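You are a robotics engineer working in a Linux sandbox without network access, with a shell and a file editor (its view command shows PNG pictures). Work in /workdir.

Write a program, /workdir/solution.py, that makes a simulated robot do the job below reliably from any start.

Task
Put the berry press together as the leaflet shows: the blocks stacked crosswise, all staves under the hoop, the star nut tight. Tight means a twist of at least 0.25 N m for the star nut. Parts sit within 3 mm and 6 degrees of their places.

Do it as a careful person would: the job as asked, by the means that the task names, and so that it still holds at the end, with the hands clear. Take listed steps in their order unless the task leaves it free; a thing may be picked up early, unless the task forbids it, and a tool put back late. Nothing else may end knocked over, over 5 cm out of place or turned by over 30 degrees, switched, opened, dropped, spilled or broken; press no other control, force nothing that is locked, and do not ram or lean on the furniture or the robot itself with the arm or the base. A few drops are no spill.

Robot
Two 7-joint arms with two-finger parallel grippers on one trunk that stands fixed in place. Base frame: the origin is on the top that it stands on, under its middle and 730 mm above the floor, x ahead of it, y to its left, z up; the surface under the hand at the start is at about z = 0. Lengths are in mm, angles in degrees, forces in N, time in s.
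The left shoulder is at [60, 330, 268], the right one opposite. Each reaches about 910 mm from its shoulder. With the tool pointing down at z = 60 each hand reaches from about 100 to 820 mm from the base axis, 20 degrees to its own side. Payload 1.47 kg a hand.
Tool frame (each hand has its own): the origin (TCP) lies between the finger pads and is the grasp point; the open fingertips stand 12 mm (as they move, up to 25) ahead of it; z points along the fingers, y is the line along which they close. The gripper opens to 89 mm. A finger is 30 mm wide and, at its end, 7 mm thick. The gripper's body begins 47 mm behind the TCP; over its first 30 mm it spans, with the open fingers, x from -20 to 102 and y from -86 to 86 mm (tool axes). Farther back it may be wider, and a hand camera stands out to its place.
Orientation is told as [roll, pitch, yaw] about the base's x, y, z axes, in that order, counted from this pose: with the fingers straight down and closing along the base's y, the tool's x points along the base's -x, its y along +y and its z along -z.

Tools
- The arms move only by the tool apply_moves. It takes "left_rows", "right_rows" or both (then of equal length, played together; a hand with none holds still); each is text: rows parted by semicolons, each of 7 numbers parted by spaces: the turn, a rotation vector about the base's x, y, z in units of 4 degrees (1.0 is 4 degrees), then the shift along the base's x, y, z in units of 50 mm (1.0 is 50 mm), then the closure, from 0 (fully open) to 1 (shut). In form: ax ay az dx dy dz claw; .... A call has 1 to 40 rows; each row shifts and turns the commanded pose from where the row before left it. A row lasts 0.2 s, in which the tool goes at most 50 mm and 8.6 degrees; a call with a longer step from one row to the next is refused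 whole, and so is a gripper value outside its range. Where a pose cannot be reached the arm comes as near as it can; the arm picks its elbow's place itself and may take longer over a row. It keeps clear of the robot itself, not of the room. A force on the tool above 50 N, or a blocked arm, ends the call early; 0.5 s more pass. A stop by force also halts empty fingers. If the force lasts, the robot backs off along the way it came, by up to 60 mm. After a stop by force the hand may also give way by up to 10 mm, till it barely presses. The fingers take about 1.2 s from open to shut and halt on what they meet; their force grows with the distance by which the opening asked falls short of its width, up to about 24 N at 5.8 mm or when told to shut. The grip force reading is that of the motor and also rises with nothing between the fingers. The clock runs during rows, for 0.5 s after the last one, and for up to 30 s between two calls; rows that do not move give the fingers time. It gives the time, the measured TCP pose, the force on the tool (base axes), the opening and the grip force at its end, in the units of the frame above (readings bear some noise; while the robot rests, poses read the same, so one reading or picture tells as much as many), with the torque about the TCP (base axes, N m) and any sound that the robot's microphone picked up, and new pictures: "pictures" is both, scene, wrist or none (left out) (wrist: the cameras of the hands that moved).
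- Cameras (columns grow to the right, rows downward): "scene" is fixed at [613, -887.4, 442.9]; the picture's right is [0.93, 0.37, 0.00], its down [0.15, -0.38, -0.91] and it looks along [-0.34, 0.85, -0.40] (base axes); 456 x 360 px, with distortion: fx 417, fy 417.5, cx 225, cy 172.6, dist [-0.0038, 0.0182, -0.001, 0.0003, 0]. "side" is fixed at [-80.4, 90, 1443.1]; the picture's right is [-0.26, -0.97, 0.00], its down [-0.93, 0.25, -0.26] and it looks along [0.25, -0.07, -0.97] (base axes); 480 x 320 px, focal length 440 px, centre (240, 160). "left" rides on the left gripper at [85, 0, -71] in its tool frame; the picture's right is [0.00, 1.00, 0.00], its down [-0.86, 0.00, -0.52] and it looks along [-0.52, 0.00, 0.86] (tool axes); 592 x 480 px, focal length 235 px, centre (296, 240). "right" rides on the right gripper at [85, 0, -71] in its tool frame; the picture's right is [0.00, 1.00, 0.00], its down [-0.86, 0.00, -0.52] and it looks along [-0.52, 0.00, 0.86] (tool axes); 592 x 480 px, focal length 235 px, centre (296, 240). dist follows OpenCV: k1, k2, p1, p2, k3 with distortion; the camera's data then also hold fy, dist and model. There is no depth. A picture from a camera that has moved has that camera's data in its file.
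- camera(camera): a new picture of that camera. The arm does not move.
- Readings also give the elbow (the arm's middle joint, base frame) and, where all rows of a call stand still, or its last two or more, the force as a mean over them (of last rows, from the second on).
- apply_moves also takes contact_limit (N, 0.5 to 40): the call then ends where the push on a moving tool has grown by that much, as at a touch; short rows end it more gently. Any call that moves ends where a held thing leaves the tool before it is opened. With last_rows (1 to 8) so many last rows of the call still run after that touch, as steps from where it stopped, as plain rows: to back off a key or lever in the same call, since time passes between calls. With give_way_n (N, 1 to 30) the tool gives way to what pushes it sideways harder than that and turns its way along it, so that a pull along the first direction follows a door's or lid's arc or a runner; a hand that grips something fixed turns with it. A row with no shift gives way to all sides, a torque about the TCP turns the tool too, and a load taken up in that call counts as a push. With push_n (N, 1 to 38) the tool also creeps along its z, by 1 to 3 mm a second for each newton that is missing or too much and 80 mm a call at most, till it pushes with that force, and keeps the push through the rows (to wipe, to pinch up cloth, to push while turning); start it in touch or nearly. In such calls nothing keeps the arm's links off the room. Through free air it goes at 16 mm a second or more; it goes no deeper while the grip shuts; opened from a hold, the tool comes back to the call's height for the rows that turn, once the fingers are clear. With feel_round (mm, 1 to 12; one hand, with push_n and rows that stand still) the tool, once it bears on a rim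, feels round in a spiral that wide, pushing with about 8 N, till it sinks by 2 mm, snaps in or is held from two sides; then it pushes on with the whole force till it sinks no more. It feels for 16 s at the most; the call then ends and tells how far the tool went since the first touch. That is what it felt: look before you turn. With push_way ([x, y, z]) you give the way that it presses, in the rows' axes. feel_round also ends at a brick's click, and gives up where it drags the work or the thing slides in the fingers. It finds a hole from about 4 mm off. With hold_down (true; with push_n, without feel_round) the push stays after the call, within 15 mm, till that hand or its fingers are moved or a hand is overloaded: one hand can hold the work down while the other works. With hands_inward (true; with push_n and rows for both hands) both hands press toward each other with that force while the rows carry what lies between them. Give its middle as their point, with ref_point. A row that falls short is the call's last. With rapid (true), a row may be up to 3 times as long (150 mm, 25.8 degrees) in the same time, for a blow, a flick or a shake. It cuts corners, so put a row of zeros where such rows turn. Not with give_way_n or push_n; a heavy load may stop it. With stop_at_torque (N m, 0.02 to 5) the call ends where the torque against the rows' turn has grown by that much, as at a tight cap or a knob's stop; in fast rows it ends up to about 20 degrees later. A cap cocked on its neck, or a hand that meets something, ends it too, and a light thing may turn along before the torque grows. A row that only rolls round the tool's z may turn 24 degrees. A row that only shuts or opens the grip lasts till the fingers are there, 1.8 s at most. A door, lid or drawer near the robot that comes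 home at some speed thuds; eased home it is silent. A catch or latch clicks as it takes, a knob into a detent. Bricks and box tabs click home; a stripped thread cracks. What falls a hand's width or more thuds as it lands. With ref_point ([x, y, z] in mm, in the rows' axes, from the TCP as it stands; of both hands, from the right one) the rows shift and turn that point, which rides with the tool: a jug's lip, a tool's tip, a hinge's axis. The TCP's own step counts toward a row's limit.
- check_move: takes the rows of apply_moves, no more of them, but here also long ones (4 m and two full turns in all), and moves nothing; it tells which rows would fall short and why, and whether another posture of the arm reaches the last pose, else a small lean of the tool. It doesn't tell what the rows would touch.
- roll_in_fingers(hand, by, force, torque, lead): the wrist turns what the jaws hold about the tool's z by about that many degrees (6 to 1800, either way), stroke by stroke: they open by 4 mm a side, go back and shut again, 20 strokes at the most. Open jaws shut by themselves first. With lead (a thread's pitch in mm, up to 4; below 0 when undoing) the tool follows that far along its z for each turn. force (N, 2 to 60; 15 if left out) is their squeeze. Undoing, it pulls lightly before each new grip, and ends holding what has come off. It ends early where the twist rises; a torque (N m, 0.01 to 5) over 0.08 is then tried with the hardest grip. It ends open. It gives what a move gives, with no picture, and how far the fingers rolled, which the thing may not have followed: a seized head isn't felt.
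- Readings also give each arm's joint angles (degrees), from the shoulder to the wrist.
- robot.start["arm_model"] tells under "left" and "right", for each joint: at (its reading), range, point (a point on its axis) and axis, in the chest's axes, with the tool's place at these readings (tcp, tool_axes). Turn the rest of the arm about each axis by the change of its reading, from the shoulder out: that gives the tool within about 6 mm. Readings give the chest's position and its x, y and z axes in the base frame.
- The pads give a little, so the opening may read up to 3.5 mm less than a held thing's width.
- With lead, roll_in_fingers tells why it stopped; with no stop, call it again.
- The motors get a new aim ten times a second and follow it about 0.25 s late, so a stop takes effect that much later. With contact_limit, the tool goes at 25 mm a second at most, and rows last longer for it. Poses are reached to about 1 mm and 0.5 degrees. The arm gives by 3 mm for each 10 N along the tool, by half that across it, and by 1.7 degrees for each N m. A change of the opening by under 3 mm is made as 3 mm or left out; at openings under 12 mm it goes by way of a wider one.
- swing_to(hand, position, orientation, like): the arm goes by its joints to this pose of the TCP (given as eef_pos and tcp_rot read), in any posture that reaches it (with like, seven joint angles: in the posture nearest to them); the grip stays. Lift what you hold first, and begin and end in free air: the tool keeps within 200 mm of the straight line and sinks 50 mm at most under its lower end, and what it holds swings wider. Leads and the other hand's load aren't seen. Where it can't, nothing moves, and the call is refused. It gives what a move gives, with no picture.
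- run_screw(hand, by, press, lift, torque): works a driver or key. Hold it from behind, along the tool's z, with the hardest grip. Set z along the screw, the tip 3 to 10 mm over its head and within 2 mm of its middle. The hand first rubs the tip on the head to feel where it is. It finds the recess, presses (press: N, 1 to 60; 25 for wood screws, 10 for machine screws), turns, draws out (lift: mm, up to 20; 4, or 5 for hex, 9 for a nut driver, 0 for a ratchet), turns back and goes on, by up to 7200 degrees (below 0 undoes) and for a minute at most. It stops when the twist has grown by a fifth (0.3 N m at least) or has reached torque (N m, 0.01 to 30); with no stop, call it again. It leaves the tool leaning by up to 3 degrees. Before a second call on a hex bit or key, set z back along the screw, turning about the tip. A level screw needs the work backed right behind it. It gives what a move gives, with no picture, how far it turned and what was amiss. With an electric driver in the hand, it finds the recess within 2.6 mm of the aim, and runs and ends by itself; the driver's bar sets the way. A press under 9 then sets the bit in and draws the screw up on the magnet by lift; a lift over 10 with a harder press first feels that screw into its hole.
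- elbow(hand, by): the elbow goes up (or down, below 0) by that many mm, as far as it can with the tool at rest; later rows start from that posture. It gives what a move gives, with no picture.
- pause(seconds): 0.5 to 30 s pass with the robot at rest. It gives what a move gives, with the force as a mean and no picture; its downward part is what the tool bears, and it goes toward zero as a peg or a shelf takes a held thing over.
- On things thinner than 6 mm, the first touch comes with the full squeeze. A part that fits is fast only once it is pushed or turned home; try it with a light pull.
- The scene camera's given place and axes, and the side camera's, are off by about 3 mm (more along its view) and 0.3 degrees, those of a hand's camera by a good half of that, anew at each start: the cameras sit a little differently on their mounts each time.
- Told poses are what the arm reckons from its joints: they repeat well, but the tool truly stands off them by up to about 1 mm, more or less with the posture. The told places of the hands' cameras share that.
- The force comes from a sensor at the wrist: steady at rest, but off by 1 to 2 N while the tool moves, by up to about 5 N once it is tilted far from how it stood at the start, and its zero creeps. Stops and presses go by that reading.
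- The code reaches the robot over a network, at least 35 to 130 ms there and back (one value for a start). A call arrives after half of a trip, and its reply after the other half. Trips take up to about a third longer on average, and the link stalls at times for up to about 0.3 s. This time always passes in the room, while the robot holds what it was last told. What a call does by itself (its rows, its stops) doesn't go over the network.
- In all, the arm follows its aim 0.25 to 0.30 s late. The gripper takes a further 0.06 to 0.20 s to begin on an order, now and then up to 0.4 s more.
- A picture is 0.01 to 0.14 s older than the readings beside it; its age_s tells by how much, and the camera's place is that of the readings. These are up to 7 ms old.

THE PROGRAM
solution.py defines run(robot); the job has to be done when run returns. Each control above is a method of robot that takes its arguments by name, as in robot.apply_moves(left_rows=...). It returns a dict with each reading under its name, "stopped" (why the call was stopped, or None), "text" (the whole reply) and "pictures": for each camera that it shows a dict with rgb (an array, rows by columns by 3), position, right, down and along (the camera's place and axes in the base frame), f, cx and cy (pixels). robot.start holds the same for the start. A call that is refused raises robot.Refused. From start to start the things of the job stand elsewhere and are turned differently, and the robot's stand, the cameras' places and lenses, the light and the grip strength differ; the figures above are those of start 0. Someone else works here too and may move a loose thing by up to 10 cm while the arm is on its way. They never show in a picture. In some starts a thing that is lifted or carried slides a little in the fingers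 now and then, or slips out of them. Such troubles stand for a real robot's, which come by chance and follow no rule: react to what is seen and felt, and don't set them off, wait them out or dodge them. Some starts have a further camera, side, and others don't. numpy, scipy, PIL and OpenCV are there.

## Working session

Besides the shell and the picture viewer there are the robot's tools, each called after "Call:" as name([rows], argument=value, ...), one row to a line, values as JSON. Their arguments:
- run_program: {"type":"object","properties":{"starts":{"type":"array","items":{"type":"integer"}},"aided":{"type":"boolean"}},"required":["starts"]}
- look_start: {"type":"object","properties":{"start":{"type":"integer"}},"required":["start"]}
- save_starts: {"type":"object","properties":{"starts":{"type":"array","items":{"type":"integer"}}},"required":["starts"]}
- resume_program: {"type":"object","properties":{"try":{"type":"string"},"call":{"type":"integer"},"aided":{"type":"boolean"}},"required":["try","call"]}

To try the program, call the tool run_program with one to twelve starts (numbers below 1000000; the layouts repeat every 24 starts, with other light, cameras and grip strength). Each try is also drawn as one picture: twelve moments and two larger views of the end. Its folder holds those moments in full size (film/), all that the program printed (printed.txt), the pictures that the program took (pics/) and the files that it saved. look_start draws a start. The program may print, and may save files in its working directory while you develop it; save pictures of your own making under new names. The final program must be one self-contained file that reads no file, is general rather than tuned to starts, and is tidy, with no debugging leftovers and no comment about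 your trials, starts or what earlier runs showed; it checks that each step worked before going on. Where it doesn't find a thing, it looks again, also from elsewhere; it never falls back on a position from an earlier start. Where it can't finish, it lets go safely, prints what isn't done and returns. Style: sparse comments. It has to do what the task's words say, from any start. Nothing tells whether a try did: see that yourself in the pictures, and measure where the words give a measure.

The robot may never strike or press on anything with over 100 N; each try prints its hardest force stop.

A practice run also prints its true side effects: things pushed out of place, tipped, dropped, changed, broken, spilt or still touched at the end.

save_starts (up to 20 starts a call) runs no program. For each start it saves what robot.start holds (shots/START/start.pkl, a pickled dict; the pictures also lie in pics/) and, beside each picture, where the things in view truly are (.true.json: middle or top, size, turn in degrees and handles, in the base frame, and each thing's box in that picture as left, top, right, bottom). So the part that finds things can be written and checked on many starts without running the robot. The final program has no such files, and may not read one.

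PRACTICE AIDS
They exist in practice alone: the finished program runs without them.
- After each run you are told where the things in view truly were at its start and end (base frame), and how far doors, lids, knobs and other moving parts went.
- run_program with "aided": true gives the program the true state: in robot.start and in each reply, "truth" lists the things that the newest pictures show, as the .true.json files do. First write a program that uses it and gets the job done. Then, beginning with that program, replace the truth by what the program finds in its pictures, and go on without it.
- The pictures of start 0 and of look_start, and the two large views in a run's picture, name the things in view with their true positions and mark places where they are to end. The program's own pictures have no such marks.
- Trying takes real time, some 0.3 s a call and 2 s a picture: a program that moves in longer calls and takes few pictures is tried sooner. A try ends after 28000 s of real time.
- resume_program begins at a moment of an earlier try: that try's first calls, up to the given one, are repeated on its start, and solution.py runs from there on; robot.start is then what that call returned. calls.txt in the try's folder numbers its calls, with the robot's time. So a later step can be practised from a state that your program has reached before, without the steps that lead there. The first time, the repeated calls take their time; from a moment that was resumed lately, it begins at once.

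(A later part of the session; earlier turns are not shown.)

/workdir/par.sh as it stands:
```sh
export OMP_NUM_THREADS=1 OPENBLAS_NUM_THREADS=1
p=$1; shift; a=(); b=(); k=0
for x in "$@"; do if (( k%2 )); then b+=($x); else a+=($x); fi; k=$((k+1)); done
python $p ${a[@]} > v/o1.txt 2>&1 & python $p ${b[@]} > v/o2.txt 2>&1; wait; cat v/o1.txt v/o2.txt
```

```bash
cd /workdir && python3 t_grasp.py 40 2>&1 | cut -c1-200 | head -70; ./lg 054_start118 176 218 | cut -c1-220; ./lg 054_start130 960 997 | cut -c1-220
```

```text
('block', 0.0, 22.0) 34 missed 0 op [21.8 22.  22.1] later trouble 2
('block', 0.0, 74.0) 206 missed 0 op [73.8 74.  74.2] later trouble 2
('block', 1.5, 22.0) 13 missed 0 op [21.9 22.  22.1] later trouble 0
('block', 1.5, 74.0) 139 missed 0 op [73.8 74.  74.5] later trouble 7
('block', 1.8, 22.0) 28 missed 0 op [21.8 22.  22.1] later trouble 1
('block', 2.0, 26.0) 24 missed 0 op [25.8 26.  26.1] later trouble 0
('block', 3.3, 22.0) 11 missed 0 op [21.9 22.  22.1] later trouble 1
('block', 6.0, 26.0) 4 missed 0 op [25.9 26.  26.1] later trouble 3
('block', 8.6, 22.0) 11 missed 0 op [21.9 22.  22.1] later trouble 1
('half plate', 0.0, 48.3) 140 missed 6 op [46.6 47.2 47.7] later trouble 7
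       (0, 0.0, 'trouble', 0.0, '045_start46', ' 190', False, 3)
       (0, 0.0, 'trouble', 0.0, '047_start74', ' 123', False, 3)
       (0, 0.0, 'trouble', 0.0, '050_start123', ' 125', False, 3)
       (0, 0.0, 'trouble', 0.0, '050_start82', ' 229', False, 3)
       (0, 0.0, 'trouble', 0.0, '051_start87', ' 123', False, 3)
       (0, 0.0, 'trouble', 0.0, '051_start96', ' 152', False, 3)
('half plate', 1.0, 50.0) 3 missed 0 op [50. 50. 50.] later trouble 0
('half plate', 9.0, 48.3) 25 missed 8 op [46.6 47.2 47.6] later trouble 1
       (12, 0.0, 'trouble', 0.0, '051_start87', ' 212', True, 3)
       (11, 0.0, 'trouble', 25.2, '052_start105', ' 219', False, 3)
       (11, 0.0, 'trouble', 0.0, '052_start111', ' 145', False, 3)
       (11, 0.0, 'trouble', 14.8, '054_start129', ' 140', False, 3)
       (12, 0.0, 'trouble', 20.8, '054_start129', ' 231', False, 3)
       (11, 0.0, 'trouble', 0.0, '054_start129', ' 319', True, 3)
       (11, 0.0, 'trouble', 25.5, '054_start129', ' 381', False, 3)
       (17, 17.4, 'trouble', 0.0, '054_start129', ' 583', False, 3)
('hoop', 0.0, 23.0) 76 missed 6 op [21.1 22.  22.1] later trouble 17
       (0, 0.0, 'trouble', 5.5, '051_start97', ' 702', False, 3)
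       (0, 0.0, 'trouble', 6.0, '051_start97', ' 788', False, 3)
       (0, 0.0, 'trouble', 6.0, '051_start97', ' 850', False, 3)
       (0, 0.0, 'trouble', 6.0, '051_start97', ' 918', False, 3)
       (0, 0.0, 'trouble', 6.0, '051_start97', '1004', False, 3)
       (0, 0.0, 'trouble', 5.5, '051_start97', '1066', False, 3)
('star nut', 0.0, 44.0) 71 missed 3 op [43.  43.2 43.6] later trouble 32
       (0, 0.1, '?', 64.8, '047_start67', ' 999', False, 5)
       (0, 0.0, '?', 64.9, '047_start71', ' 696', False, 5)
       (0, 0.1, '?', 64.6, '047_start73', ' 724', False, 5)
('star nut', 2.0, 26.0) 4 missed 0 op [26.8 27.  27.9] later trouble 1
('star nut', 2.0, 44.0) 2 missed 0 op [43.2 43.2 43.2] later trouble 0
('star nut', 2.0, 49.5) 14 missed 0 op [48.8 49.9 50.1] later trouble 4
('star nut', 4.0, 47.0) 3 missed 0 op [48. 48. 48.] later trouble 2
('stave', 0.0, 12.0) 693 missed 0 op [11.8 12.  12.4] later trouble 29
('stave', 2.0, 12.0) 43 missed 0 op [11.9 12.  12.2] later trouble 1
('stave', 2.0, 31.0) 6 missed 0 op [30.8 30.8 31.2] later trouble 0
('stave', 3.0, 12.0) 23 missed 0 op [11.8 12.  12.2] later trouble 1
('stave', 3.0, 31.0) 44 missed 4 op [30.7 30.8 31.3] later trouble 3
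       (30, 90.0, 'trouble', 0.0, '052_start112', '1087', False, 3)
       (30, 90.0, 'trouble', 0.0, '052_start112', '1598', False, 3)
       (12, 107.2, 'trouble', 0.0, '054_start126', '1028', False, 3)
       (17, 76.5, 'trouble', 0.0, '054_start126', '1506', False, 3)
('stave', 4.0, 31.0) 93 missed 0 op [30.7 30.8 31.7] later trouble 6
('stave', 6.0, 31.0) 3 missed 2 op [30.8 30.8 30.8] later trouble 1
       (29, 91.9, 'trouble', 21.8, '051_start88', '2042', False, 3)
       (30, 90.0, 'trouble', 0.0, '052_start112', '2636', False, 3)
('strainer', 0.0, 21.0) 88 missed 5 op [19.2 20.4 20.9] later trouble 11
       (29, 0.0, 'trouble', 0.0, '045_start48', ' 104', False, 3)
       (29, 0.0, 'trouble', 0.0, '047_start66', ' 100', False, 3)
       (30, 0.0, 'trouble', 0.0, '047_start67', ' 102', False, 3)
       (30, 0.0, 'trouble', 0.0, '050_start78', ' 102', False, 3)
       (30, 0.0, 'trouble', 0.0, '054_start118', '  98', False, 3)
('thrust disc', 0.0, 58.0) 78 missed 3 op [55.9 57.5 58.1] later trouble 12
       (0, 0.0, 'trouble', 10.2, '047_start73', ' 267', False, 3)
       (0, 0.0, 'trouble', 0.0, '051_start92', ' 377', False, 3)
       (9, 9.2, 'trouble', 0.0, '051_start92', ' 869', False, 3)
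('thrust disc', 3.0, 58.0) 2 missed 0 op [57.3 57.4 57.6] later trouble 1
 180   247  403    load strainer (341.5 -72.2 178.1) y60.2 t0.3 sc0.20L in hand (-0.6 -0.1 -0.3) (0.0 0.0 0.0) 
 182   250  410    load strainer (340.5 -75.2 150.5) y60.2 t0.3 sc0.21L in hand (0.1 -0.0 -0.1) (-0.0 0.0 -0.0) 
 216   312  552   LOWER the strainer does not go in calls 33 height 101.6 side (-2.4 1.4)
 216   312  552 TROUBLE the strainer does not go in
 217   312  554   REPLAN put 0
 966  1455 1953    load stave (239.8 15.9 214.7) y-126.4 t7.6 sc0.45L in hand (4.9 0.4 3.4) (-0.0 7.7 0.3) 
 968  1461 1961    load stave (238.7 13.2 107.7) y-126.1 t0.2 sc0.45L in hand (-0.0 -0.4 -0.1) (-0.0 -0.0 -0.2) 
 995  1503 2101   LOWER the stave does not go in calls 26 height 16.5 side (2.3 -1.6)
 995  1503 2101 TROUBLE the stave does not go in
 996  1504 2104   REPLAN put 0
```

```bash
cd /workdir && cp /tmp/stub_full.py solution.py && cat solution.py && ./par.sh t_plan.py 6 9 10 15 16 17 23 19 2>&1 | cut -c1-150
```

```text
exec(open('/workdir/harness.py').read())
ST['limit']=14; ST['back']=4
def run(robot): main(robot)
6 20s (fly 2) moves 29 swings 83  stL7 haL9[in 63 at 31] haR5* haR13 blR15[HUB True] blL21[in 42 at 31] blR7* blL16* blL9 blR21* blR8 thR1 stR0 stR1[i
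10 43s (fly 2) moves 28 swings 81  stL8 haL11 SHOVE(left [28. 35. -0.] gap 13.4 cost 9 tilt 45) haL17*[in 86 at 31] haR9 blL11* blL19* blL12 blR14*[ed
16 15s (fly 2) moves 28 swings 83  stL7 haR12 haR2*[in 42 at 57] haR13 blL8 blR15 blL11* blL19* blR1 blL14*[in 38 at 31] blL13[in 40 at 32] thR1 stL1 
23 11s (fly 3) moves 25 swings 71  stR7 haL10 haL14*[in 56 at 57] haL14 blR12 blL15 blL21* blL8 blR25*[HUB True] blL5 thR1 stL0[in 28 at 23] stL1 stL1
9 17s (fly 4) moves 26 swings 68  stL8 haL11 haL27*[in 75 at 32] haR20 blR13 blR42*[HUB True] blL9 blL25*[edge 25 up] blL16[in 50 at 32] blL23* blL14 
15 13s (fly 1) moves 26 swings 65  stL7 haL8 haL13*[in 55 at 31] haR15 blR7 blL9[in 79 at 31] blR23 blR13* blR5 thR1 stL1 stL1 stR1 stL0[in 80 at 31] 
17 15s (fly 2) moves 25 swings 70  stL7 haL8 haR41[edge 84 up] blR12 blL17 blR8* blL16* blR1 blR44* blR2 thL8 stR0 stL1 stL1 stL1 stL1[in 85 at 31] st
19 11s (fly 2) moves 25 swings 66  stL7 haL22[edge 105 up] haL12*[in 21 at 31] haR11 blL6 blL9 blR33 blL22*[edge 55 up] blL12[in 49 at 31] thR1 stL1 s
```

Call:
run_program(starts=[150,153,154,159,160,161,167,177,178,163,114,116])

```text
start 150: the program ran to its end; ended at 1477 s after 751 calls; force stops 0; side effects: none; picture: runs/055_start150/film.png
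truly, at the start (base frame, mm): round strainer middle [360.0, 210.0, 18.0], turned -90.0 degrees; half pressing plate middle [393.0, 419.0, 16.0], turned 92.0 degrees; half pressing plate middle [306.0, 360.0, 16.0], turned -90.0 degrees; press block middle [189.0, 398.0, 21.0], turned -67.0 degrees; press block middle [148.0, -59.0, 11.0], turned 113.0 degrees; press block middle [82.0, -163.0, 13.0], turned -126.0 degrees; press block middle [172.0, -275.0, 19.0], turned 63.0 degrees; red thrust disc middle [366.0, -155.0, 13.0], turned -180.0 degrees; basket stave middle [566.0, 199.0, 16.0], turned 106.0 degrees; basket stave middle [498.0, 133.0, 58.0], turned 24.0 degrees; basket stave middle [335.0, 465.0, 50.0], turned 58.0 degrees; basket stave middle [574.0, 450.0, 6.0], turned -84.0 degrees; basket stave middle [580.0, 328.0, 6.0], turned 53.0 degrees; basket stave middle [492.0, -28.0, 58.0], turned -143.0 degrees; basket stave middle [562.0, -84.0, 45.0], turned -26.0 degrees; basket stave middle [576.0, -403.0, 6.0], turned 52.0 degrees
truly, at the end (base frame, mm): round strainer middle [340.0, 24.0, 45.0], turned -105.0 degrees; half pressing plate middle [314.0, 24.0, 48.0], turned 90.0 degrees; half pressing plate middle [365.0, 24.0, 48.0], turned -90.0 degrees; press block middle [340.0, 4.0, 69.0], turned 180.0 degrees; press block middle [361.0, 23.0, 95.0], turned -90.0 degrees; press block middle [341.0, 45.0, 69.0], turned 180.0 degrees; press block middle [319.0, 26.0, 95.0], turned -90.0 degrees; red thrust disc middle [340.0, 26.0, 113.0], turned -165.0 degrees; basket stave middle [288.0, -13.0, 86.0], turned 126.0 degrees; basket stave middle [392.0, 62.0, 86.0], turned -54.0 degrees; basket stave middle [360.0, 85.0, 86.0], turned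 -18.0 degrees; basket stave middle [321.0, 86.0, 86.0], turned 18.0 degrees; basket stave middle [320.0, -36.0, 86.0], turned 162.0 degrees; basket stave middle [392.0, -13.0, 86.0], turned -126.0 degrees; basket stave middle [404.0, 25.0, 86.0], turned -89.0 degrees; basket stave middle [276.0, 25.0, 86.0], turned -90.0 degrees
The press is put together and the star nut is tight.

start 153: the program ran to its end; ended at 1454 s after 791 calls; force stops 0; side effects: none; picture: runs/055_start153/film.png
truly, at the start (base frame, mm): round strainer middle [310.0, 260.0, 18.0], turned -90.0 degrees; half pressing plate middle [341.0, 410.0, 16.0], turned -90.0 degrees; half pressing plate middle [226.0, 481.0, 16.0], turned -153.0 degrees; press block middle [109.0, 431.0, 18.0], turned -122.0 degrees; press block middle [99.0, 213.0, 17.0], turned 38.0 degrees; press block middle [163.0, -196.0, 21.0], turned -1.0 degrees; press block middle [1.0, -216.0, 13.0], turned -116.0 degrees; red thrust disc middle [320.0, -80.0, 13.0], turned 160.0 degrees; basket stave middle [480.0, 287.0, 50.0], turned -106.0 degrees; basket stave middle [393.0, 244.0, 58.0], turned -95.0 degrees; basket stave middle [452.0, 373.0, 58.0], turned 120.0 degrees; basket stave middle [328.0, 513.0, 50.0], turned 80.0 degrees; basket stave middle [382.0, 512.0, 50.0], turned 10.0 degrees; basket stave middle [457.0, 85.0, 58.0], turned -22.0 degrees; basket stave middle [428.0, 41.0, 58.0], turned 135.0 degrees; basket stave middle [420.0, -193.0, 58.0], turned -90.0 degrees
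truly, at the end (base frame, mm): round strainer middle [290.0, 75.0, 45.0], turned -90.0 degrees; half pressing plate middle [316.0, 75.0, 48.0], turned -89.0 degrees; half pressing plate middle [264.0, 75.0, 48.0], turned 90.0 degrees; press block middle [311.0, 75.0, 95.0], turned -90.0 degrees; press block middle [269.0, 76.0, 95.0], turned -90.0 degrees; press block middle [290.0, 95.0, 69.0], turned 0.0 degrees; press block middle [290.0, 55.0, 69.0], turned 0.0 degrees; red thrust disc middle [290.0, 76.0, 113.0], turned 161.0 degrees; basket stave middle [342.0, 113.0, 86.0], turned 126.0 degrees; basket stave middle [226.0, 75.0, 86.0], turned -90.0 degrees; basket stave middle [354.0, 75.0, 86.0], turned 90.0 degrees; basket stave middle [271.0, 136.0, 86.0], turned 18.0 degrees; basket stave middle [270.0, 14.0, 86.0], turned -18.0 degrees; basket stave middle [238.0, 37.0, 86.0], turned -54.0 degrees; basket stave middle [310.0, 136.0, 86.0], turned 162.0 degrees; basket stave middle [341.0, 38.0, 86.0], turned -125.0 degrees
The press is put together and the star nut is tight.

start 154: the program ran to its end; ended at 4240 s after 3491 calls; force stops 0; side effects: none; picture: runs/055_start154/film.png
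truly, at the start (base frame, mm): round strainer middle [286.0, 174.0, 18.0], turned 6.0 degrees; half pressing plate middle [341.0, 310.0, 16.0], turned -90.0 degrees; half pressing plate middle [232.0, 359.0, 16.0], turned 76.0 degrees; press block middle [147.0, 258.0, 21.0], turned 24.0 degrees; press block middle [98.0, 50.0, 17.0], turned 12.0 degrees; press block middle [92.0, -75.0, 11.0], turned 119.0 degrees; press block middle [-28.0, -240.0, 13.0], turned 139.0 degrees; red thrust disc middle [340.0, -195.0, 13.0], turned -90.0 degrees; basket stave middle [424.0, 84.0, 58.0], turned 173.0 degrees; basket stave middle [373.0, 140.0, 58.0], turned 31.0 degrees; basket stave middle [476.0, 408.0, 50.0], turned -91.0 degrees; basket stave middle [493.0, 276.0, 50.0], turned -118.0 degrees; basket stave middle [477.0, 361.0, 50.0], turned 35.0 degrees; basket stave middle [508.0, -178.0, 27.0], turned -99.0 degrees; basket stave middle [441.0, -113.0, 58.0], turned 112.0 degrees; basket stave middle [533.0, -364.0, 6.0], turned 74.0 degrees
truly, at the end (base frame, mm): round strainer middle [290.0, -24.0, 46.0], turned 0.0 degrees; half pressing plate middle [316.0, -25.0, 48.0], turned -89.0 degrees; half pressing plate middle [265.0, -25.0, 48.0], turned 90.0 degrees; press block middle [290.0, -5.0, 69.0], turned 180.0 degrees; press block middle [310.0, -25.0, 95.0], turned -90.0 degrees; press block middle [290.0, -47.0, 69.0], turned -180.0 degrees; press block middle [269.0, -25.0, 95.0], turned 89.0 degrees; red thrust disc middle [290.0, -25.0, 113.0], turned -90.0 degrees; basket stave middle [309.0, 36.0, 86.0], turned 162.0 degrees; basket stave middle [342.0, 13.0, 86.0], turned -53.0 degrees; basket stave middle [238.0, -63.0, 86.0], turned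 126.0 degrees; basket stave middle [354.0, -25.0, 86.0], turned 91.0 degrees; basket stave middle [226.0, -25.0, 86.0], turned -90.0 degrees; basket stave middle [511.0, -145.0, 6.0], turned -60.0 degrees; basket stave middle [341.0, -63.0, 86.0], turned 54.0 degrees; basket stave middle [271.0, 36.0, 86.0], turned 18.0 degrees
Stopped: no headway with the staves.
Not done: staves, hoop, star nut, tightening the star nut

start 159: the program ran to its end; ended at 1551 s after 876 calls; force stops 0; side effects: none; picture: runs/055_start159/film.png
truly, at the start (base frame, mm): round strainer middle [360.0, 210.0, 18.0], turned -90.0 degrees; half pressing plate middle [391.0, 360.0, 16.0], turned -90.0 degrees; half pressing plate middle [317.0, 410.0, 16.0], turned -95.0 degrees; press block middle [217.0, 435.0, 21.0], turned -61.0 degrees; press block middle [152.0, 25.0, 17.0], turned -44.0 degrees; press block middle [153.0, -202.0, 18.0], turned 26.0 degrees; press block middle [37.0, -176.0, 13.0], turned 79.0 degrees; red thrust disc middle [390.0, -145.0, 13.0], turned -90.0 degrees; basket stave middle [554.0, -74.0, 33.0], turned -88.0 degrees; basket stave middle [470.0, 239.0, 58.0], turned -90.0 degrees; basket stave middle [401.0, 435.0, 58.0], turned 173.0 degrees; basket stave middle [573.0, 306.0, 16.0], turned -30.0 degrees; basket stave middle [499.0, 375.0, 58.0], turned -64.0 degrees; basket stave middle [467.0, 120.0, 58.0], turned 19.0 degrees; basket stave middle [561.0, -167.0, 34.0], turned -87.0 degrees; basket stave middle [274.0, -96.0, 58.0], turned -23.0 degrees
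truly, at the end (base frame, mm): round strainer middle [340.0, 25.0, 45.0], turned -104.0 degrees; half pressing plate middle [367.0, 26.0, 48.0], turned -89.0 degrees; half pressing plate middle [315.0, 25.0, 48.0], turned 90.0 degrees; press block middle [340.0, 4.0, 69.0], turned -180.0 degrees; press block middle [340.0, 47.0, 69.0], turned 0.0 degrees; press block middle [362.0, 25.0, 95.0], turned -90.0 degrees; press block middle [318.0, 25.0, 95.0], turned 90.0 degrees; red thrust disc middle [340.0, 26.0, 113.0], turned -75.0 degrees; basket stave middle [321.0, 86.0, 86.0], turned -162.0 degrees; basket stave middle [288.0, -12.0, 86.0], turned -54.0 degrees; basket stave middle [360.0, 86.0, 86.0], turned 162.0 degrees; basket stave middle [320.0, -36.0, 86.0], turned 162.0 degrees; basket stave middle [404.0, 25.0, 86.0], turned -90.0 degrees; basket stave middle [392.0, 63.0, 86.0], turned -54.0 degrees; basket stave middle [276.0, 25.0, 86.0], turned 90.0 degrees; basket stave middle [289.0, 62.0, 86.0], turned 54.0 degrees
The press is put together and the star nut is tight.

start 160: the program ran to its end; ended at 1400 s after 752 calls; force stops 0; side effects: none; picture: runs/055_start160/film.png
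truly, at the start (base frame, mm): round strainer middle [360.0, 110.0, 18.0], turned -90.0 degrees; half pressing plate middle [399.0, 298.0, 16.0], turned -122.0 degrees; half pressing plate middle [306.0, 260.0, 16.0], turned -90.0 degrees; press block middle [193.0, 293.0, 21.0], turned -157.0 degrees; press block middle [157.0, -34.0, 11.0], turned 85.0 degrees; press block middle [105.0, -97.0, 13.0], turned 117.0 degrees; press block middle [198.0, -387.0, 21.0], turned -158.0 degrees; red thrust disc middle [390.0, -245.0, 13.0], turned -90.0 degrees; basket stave middle [493.0, 22.0, 58.0], turned -159.0 degrees; basket stave middle [558.0, 58.0, 24.0], turned -111.0 degrees; basket stave middle [535.0, 223.0, 50.0], turned -78.0 degrees; basket stave middle [364.0, 205.0, 58.0], turned 173.0 degrees; basket stave middle [587.0, 311.0, 6.0], turned -99.0 degrees; basket stave middle [555.0, -160.0, 6.0], turned -22.0 degrees; basket stave middle [530.0, -46.0, 50.0], turned -106.0 degrees; basket stave middle [446.0, -350.0, 58.0], turned -89.0 degrees
truly, at the end (base frame, mm): round strainer middle [341.0, -74.0, 45.0], turned 128.0 degrees; half pressing plate middle [315.0, -75.0, 48.0], turned 90.0 degrees; half pressing plate middle [366.0, -75.0, 48.0], turned -91.0 degrees; press block middle [318.0, -75.0, 95.0], turned 90.0 degrees; press block middle [361.0, -74.0, 95.0], turned 90.0 degrees; press block middle [341.0, -54.0, 69.0], turned 180.0 degrees; press block middle [340.0, -96.0, 69.0], turned -180.0 degrees; red thrust disc middle [340.0, -74.0, 113.0], turned -60.0 degrees; basket stave middle [288.0, -113.0, 86.0], turned 125.0 degrees; basket stave middle [276.0, -74.0, 86.0], turned 89.0 degrees; basket stave middle [360.0, -14.0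, 86.0], turned -18.0 degrees; basket stave middle [392.0, -37.0, 86.0], turned 126.0 degrees; basket stave middle [320.0, -14.0, 86.0], turned -162.0 degrees; basket stave middle [392.0, -112.0, 86.0], turned 54.0 degrees; basket stave middle [360.0, -135.0, 86.0], turned -162.0 degrees; basket stave middle [288.0, -37.0, 86.0], turned 54.0 degrees
The press is put together and the star nut is tight.

start 161: the program ran to its end; ended at 1320 s after 672 calls; force stops 0; side effects: none; picture: runs/055_start161/film.png
truly, at the start (base frame, mm): round strainer middle [398.0, 102.0, 18.0], turned -101.0 degrees; half pressing plate middle [391.0, 260.0, 16.0], turned -90.0 degrees; half pressing plate middle [298.0, 340.0, 16.0], turned 17.0 degrees; press block middle [170.0, 225.0, 19.0], turned -151.0 degrees; press block middle [150.0, 44.0, 11.0], turned -103.0 degrees; press block middle [161.0, -169.0, 18.0], turned 144.0 degrees; press block middle [146.0, -393.0, 17.0], turned -150.0 degrees; red thrust disc middle [490.0, -98.0, 13.0], turned 172.0 degrees; basket stave middle [498.0, 90.0, 58.0], turned 88.0 degrees; basket stave middle [506.0, 31.0, 58.0], turned -8.0 degrees; basket stave middle [412.0, 341.0, 58.0], turned 53.0 degrees; basket stave middle [530.0, 273.0, 50.0], turned -56.0 degrees; basket stave middle [545.0, 211.0, 50.0], turned 95.0 degrees; basket stave middle [554.0, -5.0, 33.0], turned -178.0 degrees; basket stave middle [559.0, -202.0, 21.0], turned 91.0 degrees; basket stave middle [470.0, -343.0, 58.0], turned -90.0 degrees
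truly, at the end (base frame, mm): round strainer middle [341.0, -75.0, 45.0], turned -131.0 degrees; half pressing plate middle [366.0, -75.0, 48.0], turned -90.0 degrees; half pressing plate middle [315.0, -75.0, 48.0], turned 90.0 degrees; press block middle [339.0, -53.0, 69.0], turned -1.0 degrees; press block middle [361.0, -75.0, 95.0], turned 90.0 degrees; press block middle [340.0, -96.0, 69.0], turned 0.0 degrees; press block middle [319.0, -75.0, 95.0], turned 90.0 degrees; red thrust disc middle [340.0, -76.0, 113.0], turned 82.0 degrees; basket stave middle [360.0, -14.0, 86.0], turned 162.0 degrees; basket stave middle [392.0, -38.0, 86.0], turned -54.0 degrees; basket stave middle [404.0, -75.0, 86.0], turned -90.0 degrees; basket stave middle [276.0, -75.0, 86.0], turned -90.0 degrees; basket stave middle [288.0, -113.0, 86.0], turned 125.0 degrees; basket stave middle [320.0, -136.0, 86.0], turned 162.0 degrees; basket stave middle [320.0, -14.0, 86.0], turned -162.0 degrees; basket stave middle [360.0, -136.0, 86.0], turned 18.0 degrees
The press is put together and the star nut is tight.

start 167: the program ran to its end; ended at 1481 s after 820 calls; force stops 0; side effects: none; picture: runs/055_start167/film.png
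truly, at the start (base frame, mm): round strainer middle [310.0, 260.0, 18.0], turned -90.0 degrees; half pressing plate middle [341.0, 410.0, 16.0], turned -90.0 degrees; half pressing plate middle [207.0, 461.0, 16.0], turned 60.0 degrees; press block middle [172.0, 351.0, 21.0], turned -80.0 degrees; press block middle [100.0, 127.0, 17.0], turned -57.0 degrees; press block middle [143.0, -210.0, 21.0], turned 172.0 degrees; press block middle [18.0, -244.0, 13.0], turned 158.0 degrees; red thrust disc middle [340.0, -95.0, 13.0], turned -90.0 degrees; basket stave middle [475.0, 177.0, 50.0], turned 81.0 degrees; basket stave middle [435.0, 120.0, 58.0], turned -168.0 degrees; basket stave middle [286.0, 514.0, 50.0], turned 57.0 degrees; basket stave middle [429.0, 513.0, 50.0], turned 63.0 degrees; basket stave middle [492.0, 434.0, 50.0], turned -160.0 degrees; basket stave middle [508.0, -70.0, 23.0], turned 4.0 degrees; basket stave middle [426.0, 69.0, 58.0], turned 21.0 degrees; basket stave middle [420.0, -193.0, 58.0], turned -90.0 degrees
truly, at the end (base frame, mm): round strainer middle [289.0, 75.0, 45.0], turned -89.0 degrees; half pressing plate middle [264.0, 75.0, 48.0], turned 89.0 degrees; half pressing plate middle [316.0, 75.0, 48.0], turned -89.0 degrees; press block middle [269.0, 76.0, 95.0], turned -90.0 degrees; press block middle [290.0, 55.0, 69.0], turned -180.0 degrees; press block middle [290.0, 95.0, 69.0], turned 180.0 degrees; press block middle [310.0, 76.0, 95.0], turned -90.0 degrees; red thrust disc middle [290.0, 75.0, 113.0], turned -75.0 degrees; basket stave middle [342.0, 113.0, 86.0], turned 126.0 degrees; basket stave middle [309.0, 136.0, 86.0], turned 162.0 degrees; basket stave middle [270.0, 15.0, 86.0], turned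 -18.0 degrees; basket stave middle [309.0, 14.0, 86.0], turned 18.0 degrees; basket stave middle [226.0, 75.0, 86.0], turned 90.0 degrees; basket stave middle [238.0, 112.0, 86.0], turned 54.0 degrees; basket stave middle [238.0, 37.0, 86.0], turned -54.0 degrees; basket stave middle [354.0, 75.0, 86.0], turned -90.0 degrees
The press is put together and the star nut is tight.

start 177: the program ran to its end; ended at 1492 s after 831 calls; force stops 0; side effects: none; picture: runs/055_start177/film.png
truly, at the start (base frame, mm): round strainer middle [310.0, 260.0, 18.0], turned -90.0 degrees; half pressing plate middle [341.0, 410.0, 16.0], turned -90.0 degrees; half pressing plate middle [226.0, 481.0, 16.0], turned -153.0 degrees; press block middle [109.0, 431.0, 18.0], turned -122.0 degrees; press block middle [99.0, 213.0, 17.0], turned 38.0 degrees; press block middle [163.0, -196.0, 21.0], turned -1.0 degrees; press block middle [1.0, -216.0, 13.0], turned -116.0 degrees; red thrust disc middle [320.0, -80.0, 13.0], turned 160.0 degrees; basket stave middle [480.0, 287.0, 50.0], turned -106.0 degrees; basket stave middle [393.0, 244.0, 58.0], turned -95.0 degrees; basket stave middle [452.0, 373.0, 58.0], turned 120.0 degrees; basket stave middle [328.0, 513.0, 50.0], turned 80.0 degrees; basket stave middle [382.0, 512.0, 50.0], turned 10.0 degrees; basket stave middle [457.0, 85.0, 58.0], turned -22.0 degrees; basket stave middle [428.0, 41.0, 58.0], turned 135.0 degrees; basket stave middle [420.0, -193.0, 58.0], turned -90.0 degrees
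truly, at the end (base frame, mm): round strainer middle [291.0, 76.0, 45.0], turned -98.0 degrees; half pressing plate middle [316.0, 76.0, 48.0], turned -89.0 degrees; half pressing plate middle [265.0, 75.0, 48.0], turned 90.0 degrees; press block middle [290.0, 54.0, 69.0], turned 180.0 degrees; press block middle [311.0, 75.0, 95.0], turned 90.0 degrees; press block middle [291.0, 94.0, 69.0], turned 0.0 degrees; press block middle [269.0, 75.0, 95.0], turned 90.0 degrees; red thrust disc middle [289.0, 75.0, 113.0], turned 161.0 degrees; basket stave middle [309.0, 14.0, 86.0], turned 18.0 degrees; basket stave middle [309.0, 136.0, 86.0], turned -18.0 degrees; basket stave middle [354.0, 75.0, 86.0], turned 90.0 degrees; basket stave middle [270.0, 15.0, 86.0], turned -18.0 degrees; basket stave middle [226.0, 75.0, 86.0], turned -90.0 degrees; basket stave middle [238.0, 37.0, 86.0], turned -54.0 degrees; basket stave middle [342.0, 113.0, 86.0], turned 126.0 degrees; basket stave middle [342.0, 37.0, 86.0], turned -125.0 degrees
The press is put together and the star nut is tight.

start 178: the program ran to its end; ended at 1596 s after 943 calls; force stops 0; side effects: none; picture: runs/055_start178/film.png
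truly, at the start (base frame, mm): round strainer middle [286.0, 174.0, 18.0], turned 6.0 degrees; half pressing plate middle [341.0, 310.0, 16.0], turned -90.0 degrees; half pressing plate middle [232.0, 359.0, 16.0], turned 76.0 degrees; press block middle [147.0, 258.0, 21.0], turned 24.0 degrees; press block middle [98.0, 50.0, 17.0], turned 12.0 degrees; press block middle [92.0, -75.0, 11.0], turned 119.0 degrees; press block middle [-28.0, -240.0, 13.0], turned 139.0 degrees; red thrust disc middle [340.0, -195.0, 13.0], turned -90.0 degrees; basket stave middle [424.0, 84.0, 58.0], turned 173.0 degrees; basket stave middle [373.0, 140.0, 58.0], turned 31.0 degrees; basket stave middle [476.0, 408.0, 50.0], turned -91.0 degrees; basket stave middle [493.0, 276.0, 50.0], turned -118.0 degrees; basket stave middle [477.0, 361.0, 50.0], turned 35.0 degrees; basket stave middle [508.0, -178.0, 27.0], turned -99.0 degrees; basket stave middle [441.0, -113.0, 58.0], turned 112.0 degrees; basket stave middle [533.0, -364.0, 6.0], turned 74.0 degrees
truly, at the end (base frame, mm): round strainer middle [290.0, -24.0, 45.0], turned 5.0 degrees; half pressing plate middle [316.0, -25.0, 48.0], turned -91.0 degrees; half pressing plate middle [265.0, -25.0, 48.0], turned 90.0 degrees; press block middle [290.0, -45.0, 69.0], turned 0.0 degrees; press block middle [289.0, -3.0, 69.0], turned 180.0 degrees; press block middle [311.0, -25.0, 95.0], turned 90.0 degrees; press block middle [269.0, -26.0, 95.0], turned 89.0 degrees; red thrust disc middle [290.0, -25.0, 113.0], turned -90.0 degrees; basket stave middle [310.0, 36.0, 86.0], turned 162.0 degrees; basket stave middle [342.0, 12.0, 86.0], turned -54.0 degrees; basket stave middle [238.0, -63.0, 86.0], turned 126.0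 degrees; basket stave middle [354.0, -25.0, 86.0], turned 90.0 degrees; basket stave middle [226.0, -25.0, 86.0], turned -90.0 degrees; basket stave middle [270.0, -86.0, 86.0], turned -18.0 degrees; basket stave middle [342.0, -63.0, 86.0], turned 54.0 degrees; basket stave middle [270.0, 36.0, 86.0], turned -162.0 degrees
The press is put together and the star nut is tight.

start 163: the program ran to its end; ended at 1235 s after 679 calls; force stops 0; side effects: none; picture: runs/055_start163/film.png
truly, at the start (base frame, mm): round strainer middle [338.0, 213.0, 18.0], turned 111.0 degrees; half pressing plate middle [377.0, 460.0, 13.0], turned -179.0 degrees; half pressing plate middle [264.0, 377.0, 16.0], turned 81.0 degrees; press block middle [149.0, 410.0, 17.0], turned 159.0 degrees; press block middle [155.0, 13.0, 17.0], turned 54.0 degrees; press block middle [153.0, 123.0, 18.0], turned 22.0 degrees; press block middle [209.0, -280.0, 21.0], turned 155.0 degrees; red thrust disc middle [404.0, -159.0, 13.0], turned -172.0 degrees; basket stave middle [486.0, -8.0, 58.0], turned -108.0 degrees; basket stave middle [494.0, 196.0, 58.0], turned -86.0 degrees; basket stave middle [536.0, 298.0, 50.0], turned 81.0 degrees; basket stave middle [498.0, 405.0, 58.0], turned -109.0 degrees; basket stave middle [385.0, 410.0, 58.0], turned 11.0 degrees; basket stave middle [554.0, 130.0, 30.0], turned 92.0 degrees; basket stave middle [497.0, -56.0, 58.0], turned 41.0 degrees; basket stave middle [580.0, -299.0, 6.0], turned -81.0 degrees
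truly, at the end (base frame, mm): round strainer middle [341.0, 25.0, 45.0], turned 110.0 degrees; half pressing plate middle [366.0, 25.0, 48.0], turned -89.0 degrees; half pressing plate middle [315.0, 25.0, 48.0], turned 91.0 degrees; press block middle [318.0, 26.0, 95.0], turned 90.0 degrees; press block middle [341.0, 4.0, 69.0], turned 0.0 degrees; press block middle [341.0, 46.0, 69.0], turned 180.0 degrees; press block middle [361.0, 25.0, 95.0], turned -90.0 degrees; red thrust disc middle [341.0, 25.0, 113.0], turned -157.0 degrees; basket stave middle [391.0, -12.0, 86.0], turned -125.0 degrees; basket stave middle [288.0, -12.0, 86.0], turned -54.0 degrees; basket stave middle [392.0, 63.0, 86.0], turned -54.0 degrees; basket stave middle [404.0, 25.0, 86.0], turned 90.0 degrees; basket stave middle [360.0, 86.0, 86.0], turned -18.0 degrees; basket stave middle [276.0, 25.0, 86.0], turned -90.0 degrees; basket stave middle [359.0, -36.0, 86.0], turned 18.0 degrees; basket stave middle [320.0, -36.0, 86.0], turned -18.0 degrees
The press is put together and the star nut is tight.

start 114: the program ran to its end; ended at 1521 s after 891 calls; force stops 0; side effects: none; picture: runs/055_start114/film.png
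truly, at the start (base frame, mm): round strainer middle [379.0, 136.0, 18.0], turned 92.0 degrees; half pressing plate middle [391.0, 260.0, 16.0], turned -90.0 degrees; half pressing plate middle [244.0, 151.0, 16.0], turned -73.0 degrees; press block middle [89.0, 172.0, 13.0], turned -81.0 degrees; press block middle [155.0, -172.0, 11.0], turned -82.0 degrees; press block middle [153.0, -279.0, 18.0], turned -170.0 degrees; press block middle [194.0, -409.0, 21.0], turned 45.0 degrees; red thrust disc middle [390.0, -245.0, 13.0], turned -90.0 degrees; basket stave middle [538.0, -59.0, 50.0], turned 92.0 degrees; basket stave middle [528.0, 41.0, 50.0], turned 75.0 degrees; basket stave middle [540.0, 338.0, 50.0], turned -41.0 degrees; basket stave middle [544.0, 225.0, 50.0], turned 19.0 degrees; basket stave middle [570.0, 188.0, 6.0], turned -86.0 degrees; basket stave middle [460.0, -192.0, 58.0], turned -5.0 degrees; basket stave middle [553.0, -130.0, 32.0], turned 89.0 degrees; basket stave middle [507.0, -473.0, 58.0], turned -63.0 degrees
truly, at the end (base frame, mm): round strainer middle [340.0, -76.0, 45.0], turned 62.0 degrees; half pressing plate middle [366.0, -75.0, 48.0], turned -89.0 degrees; half pressing plate middle [315.0, -75.0, 48.0], turned 91.0 degrees; press block middle [361.0, -75.0, 95.0], turned -90.0 degrees; press block middle [341.0, -97.0, 69.0], turned 0.0 degrees; press block middle [320.0, -75.0, 95.0], turned -90.0 degrees; press block middle [341.0, -56.0, 69.0], turned 180.0 degrees; red thrust disc middle [340.0, -74.0, 113.0], turned -45.0 degrees; basket stave middle [360.0, -136.0, 86.0], turned 18.0 degrees; basket stave middle [392.0, -38.0, 86.0], turned 126.0 degrees; basket stave middle [288.0, -113.0, 86.0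], turned -54.0 degrees; basket stave middle [360.0, -15.0, 86.0], turned -18.0 degrees; basket stave middle [321.0, -14.0, 86.0], turned -162.0 degrees; basket stave middle [392.0, -113.0, 86.0], turned 54.0 degrees; basket stave middle [276.0, -75.0, 86.0], turned 90.0 degrees; basket stave middle [404.0, -75.0, 86.0], turned 90.0 degrees
The press is put together and the star nut is tight.

start 116: the program ran to its end; ended at 1182 s after 613 calls; force stops 0; side effects: none; picture: runs/055_start116/film.png
truly, at the start (base frame, mm): round strainer middle [360.0, 110.0, 18.0], turned -90.0 degrees; half pressing plate middle [391.0, 260.0, 16.0], turned -90.0 degrees; half pressing plate middle [306.0, 260.0, 16.0], turned -90.0 degrees; press block middle [194.0, 316.0, 21.0], turned -71.0 degrees; press block middle [166.0, 108.0, 19.0], turned -129.0 degrees; press block middle [177.0, -376.0, 21.0], turned -48.0 degrees; red thrust disc middle [395.0, -221.0, 13.0], turned 100.0 degrees; basket stave middle [477.0, -29.0, 58.0], turned -72.0 degrees; basket stave middle [508.0, 18.0, 58.0], turned 46.0 degrees; basket stave middle [494.0, 184.0, 58.0], turned 86.0 degrees; basket stave middle [544.0, 158.0, 50.0], turned -16.0 degrees; basket stave middle [542.0, 218.0, 50.0], turned -19.0 degrees; basket stave middle [496.0, -164.0, 58.0], turned 59.0 degrees; basket stave middle [499.0, -110.0, 58.0], turned 158.0 degrees; basket stave middle [502.0, -446.0, 58.0], turned -77.0 degrees; basket stave middle [307.0, -504.0, 50.0], turned -2.0 degrees
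truly, at the end (base frame, mm): round strainer middle [341.0, -75.0, 45.0], turned 128.0 degrees; half pressing plate middle [366.0, -75.0, 48.0], turned -89.0 degrees; half pressing plate middle [315.0, -75.0, 48.0], turned 90.0 degrees; press block middle [361.0, -75.0, 95.0], turned -90.0 degrees; press block middle [340.0, -96.0, 69.0], turned -180.0 degrees; press block middle [340.0, -55.0, 69.0], turned -180.0 degrees; press block middle [318.0, -75.0, 95.0], turned 90.0 degrees; red thrust disc middle [340.0, -75.0, 113.0], turned 176.0 degrees; basket stave middle [360.0, -14.0, 86.0], turned -18.0 degrees; basket stave middle [392.0, -37.0, 86.0], turned -53.0 degrees; basket stave middle [276.0, -75.0, 86.0], turned 90.0 degrees; basket stave middle [288.0, -113.0, 86.0], turned -54.0 degrees; basket stave middle [404.0, -75.0, 86.0], turned -90.0 degrees; basket stave middle [288.0, -38.0, 86.0], turned 54.0 degrees; basket stave middle [392.0, -113.0, 86.0], turned -125.0 degrees; basket stave middle [320.0, -14.0, 86.0], turned 18.0 degrees
The press is put together and the star nut is tight.
```

```bash
cd /workdir; ./brief 055_start154 | cut -c1-190 | grep -v "SURVEY.*missing \[\]" | head -120
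```

```text
== 055_start154
 143   237  482 PLAN shove ASIDE 2.4s half plate (231.0 359.2 16.0) y76.1 t0.0 sc0.75L left (28.3 35.0 -0.0) gap 13.3
 155   258  521 TROUBLE could not make out or take hold of: half plate
 155   258  521 FIND ([array([256.78, 391.07,  16.02])],) 0
 213   304  581   GONE ['half plate (256.8 391.1 16.0) y76.1 t0.0 sc0.00L', 'stave (507.9 -177.9 26.6) y-98.7 t115.7 sc0.60']
 228   332  616 AUDIT 5
 352   457  793 SURVEY  ['(1.7 -1.6 1.2 0.5 0.4 -1.1)', '(1.1 0.5 2.7 -0.7 -1.0 0.1)'] missing [('stave', 1)]
 352   457  795 PLAN shove ASIDE 2.4s half plate (236.1 370.4 16.0) y81.9 t0.0 sc0.77L left (44.5 -6.4 -0.0) gap 11.7
 363   504  848 PLAN half plates 0.4s half plate (276.0 363.3 15.9) y80.2 t0.0 sc0.38L right ASIDE to (296.3 368.1 8.0) gap 6.6 18.5 cost 20.4 1.0 2.4 w 50 op 65 62 tilt 20 20
 416   595 1004    REFUSED swing_to it found no way there; nothing moved
 418   596 1006    REFUSED swing_to it found no way there; nothing moved
 420   600 1010    REFUSED swing_to it found no way there; nothing moved
 422   602 1013    REFUSED swing_to it found no way there; nothing moved
 424   604 1016    REFUSED swing_to it found no way there; nothing moved
 424   604 1016 TROUBLE no clear way for the right arm
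 424   604 1023 PLAN lower blocks 7.2s block (91.5 -74.7 11.0) y118.8 t90.0 sc0.80L left ASIDE to (194.3 155.1 19.0) gap 8.9 13.1 cost 5.0 2.0 4.2 w 26 op 48 38 tilt 20 19
 445   649 1102 PLAN lower blocks 7.0s block (194.0 156.5 19.0) y119.1 t90.0 sc0.54L left ASIDE to (194.3 155.1 21.0) gap 30.0 20.7 cost 6.8 1.5 11.0 w 74 op 89.0 86 tilt 29 60
 489   734 1238 PLAN lower blocks 3.3s block (146.5 258.3 21.0) y23.7 t0.0 sc0.75L left ASIDE to (184.2 215.1 21.0) gap 23.4 30.0 cost 10.7 3.3 8.2 w 22 op 44 34 tilt 44 45
 534   813 1365 PLAN upper blocks 5.4s block (97.9 50.0 16.9) y-168.3 t6.2 sc0.73 right ASIDE to (174.3 145.1 21.0) gap 14.0 22.3 cost 2.4 0.0 3.1 w 22 op 44 34 tilt 8 15
 560   861 1428    REFUSED swing_to it found no way there; nothing moved
 581   895 1486 PLAN upper blocks 0.9s block (-27.5 -240.1 13.0) y139.4 t0.0 sc0.68L right ASIDE to (174.3 145.1 21.0) gap 30.0 10.3 cost 8.4 1.8 5.1 w 22 op 44 34 tilt 29 30
 767  1207 1986 AUDIT 5
 767  1207 1988 TROUBLE could not make out or take hold of: stave
 767  1207 1988 FIND ([array([308.68, -85.26,  86.09])],) 0
 840  1290 2080 AUDIT 5
 964  1412 2256 SURVEY  ['(1.7 -1.6 1.2 0.5 0.4 -1.1)', '(1.1 0.5 2.7 -0.7 -1.0 0.1)'] missing [('stave', 1)]
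1068  1621 2579   LOWER  calls 4 height 4.8 side (-1.3 -0.4)
1071  1624 2586 PLAN failed staves could not make out or take hold of: a part
1071  1624 2586 TROUBLE could not make out or take hold of: a part
1071  1624 2586 FIND ([],) 0
1144  1694 2666 AUDIT 5
1268  1818 2831 SURVEY  ['(1.7 -1.6 1.2 0.5 0.4 -1.1)', '(1.1 0.5 2.7 -0.7 -1.0 0.1)'] missing [('stave', 1)]
1268  1818 2831 PLAN failed staves could not make out or take hold of: a part
1268  1818 2831 TROUBLE could not make out or take hold of: a part
1268  1818 2831 FIND ([],) 1
1357  1920 2929 AUDIT 5
1463  2030 3076 SURVEY  ['(1.7 -1.6 1.2 0.5 0.4 -1.1)', '(1.1 0.5 2.7 -0.7 -1.0 0.1)'] missing [('stave', 1)]
1463  2030 3076 PLAN failed staves could not make out or take hold of: a part
1463  2030 3076 TROUBLE could not make out or take hold of: a part
1463  2030 3076 FIND ([],) 2
1528  2132 3170 AUDIT 5
1658  2241 3316 SURVEY  ['(1.7 -1.6 1.2 0.5 0.4 -1.1)', '(1.1 0.5 2.7 -0.7 -1.0 0.1)'] missing [('stave', 1)]
1658  2241 3316 PLAN failed staves could not make out or take hold of: a part
1658  2241 3316 TROUBLE could not make out or take hold of: a part
1658  2241 3316 FIND ([],) 0
1731  2340 3406 AUDIT 5
1856  2462 3545 SURVEY  ['(1.7 -1.6 1.2 0.5 0.4 -1.1)', '(1.1 0.5 2.7 -0.7 -1.0 0.1)'] missing [('stave', 1)]
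1856  2462 3545 PLAN failed staves could not make out or take hold of: a part
1856  2462 3545 TROUBLE could not make out or take hold of: a part
1856  2462 3545 FIND ([],) 1
1945  2564 3624 AUDIT 5
2051  2676 3739 SURVEY  ['(1.7 -1.6 1.2 0.5 0.4 -1.1)', '(1.1 0.5 2.7 -0.7 -1.0 0.1)'] missing [('stave', 1)]
2051  2676 3739 PLAN failed staves could not make out or take hold of: a part
2051  2676 3739 TROUBLE could not make out or take hold of: a part
2051  2676 3739 FIND ([],) 2
2116  2774 3810 AUDIT 5
2246  2881 3923 SURVEY  ['(1.7 -1.6 1.2 0.5 0.4 -1.1)', '(1.1 0.5 2.7 -0.7 -1.0 0.1)'] missing [('stave', 1)]
2246  2881 3923 PLAN failed staves could not make out or take hold of: a part
2246  2881 3923 TROUBLE could not make out or take hold of: a part
2246  2881 3923 FIND ([],) 0
2317  2971 3995 AUDIT 5
2441  3091 4125 SURVEY  ['(1.7 -1.6 1.2 0.5 0.4 -1.1)', '(1.1 0.5 2.7 -0.7 -1.0 0.1)'] missing [('stave', 1)]
2441  3091 4125 PLAN failed staves could not make out or take hold of: a part
2441  3091 4125 TROUBLE could not make out or take hold of: a part
2441  3091 4125 FIND ([],) 1
2530  3196 4207 AUDIT 5
2636  3314 4333 SURVEY  ['(1.7 -1.6 1.2 0.5 0.4 -1.1)', '(1.1 0.5 2.7 -0.7 -1.0 0.1)'] missing [('stave', 1)]
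2636  3314 4333 PLAN failed staves could not make out or take hold of: a part
2636  3314 4333 TROUBLE could not make out or take hold of: a part
2636  3314 4333 FIND ([],) 2
2701  3413 4406 AUDIT 5
2831  3519 4531 SURVEY  ['(1.7 -1.6 1.2 0.5 0.4 -1.1)', '(1.1 0.5 2.7 -0.7 -1.0 0.1)'] missing [('stave', 1)]
2831  3519 4531 PLAN failed staves could not make out or take hold of: a part
2831  3519 4531 TROUBLE could not make out or take hold of: a part
2831  3519 4531 FIND ([],) 0
2902  3605 4599 AUDIT 5
3026  3721 4728 SURVEY  ['(1.7 -1.6 1.2 0.5 0.4 -1.1)', '(1.1 0.5 2.7 -0.7 -1.0 0.1)'] missing [('stave', 1)]
3026  3721 4728 PLAN failed staves could not make out or take hold of: a part
3026  3721 4728 TROUBLE could not make out or take hold of: a part
3026  3721 4728 FIND ([],) 1
3100  3796 4848 PLAN failed staves could not make out or take hold of: stave
3100  3796 4848 TROUBLE could not make out or take hold of: stave
3100  3796 4848 FIND ([array([ 419.64, -364.85,   28.35])],) 2
3165  3902 4935 AUDIT 5
3295  4004 5057 SURVEY  ['(1.7 -1.6 1.2 0.5 0.4 -1.1)', '(1.1 0.5 2.7 -0.7 -1.0 0.1)'] missing [('stave', 1)]
3295  4004 5057 PLAN failed staves could not make out or take hold of: a part
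3295  4004 5057 TROUBLE could not make out or take hold of: a part
3295  4004 5057 FIND ([],) 0
3366  4093 5132 AUDIT 5
3490  4212 5273 SURVEY  ['(1.7 -1.6 1.2 0.5 0.4 -1.1)', '(1.1 0.5 2.7 -0.7 -1.0 0.1)'] missing [('stave', 1)]
3490  4212 5273 PLAN failed staves could not make out or take hold of: a part
3490  4212 5273 TROUBLE could not make out or take hold of: a part
3491  4240 5289 END undone ['staves', 'hoop', 'star nut'] robot time 4402
```

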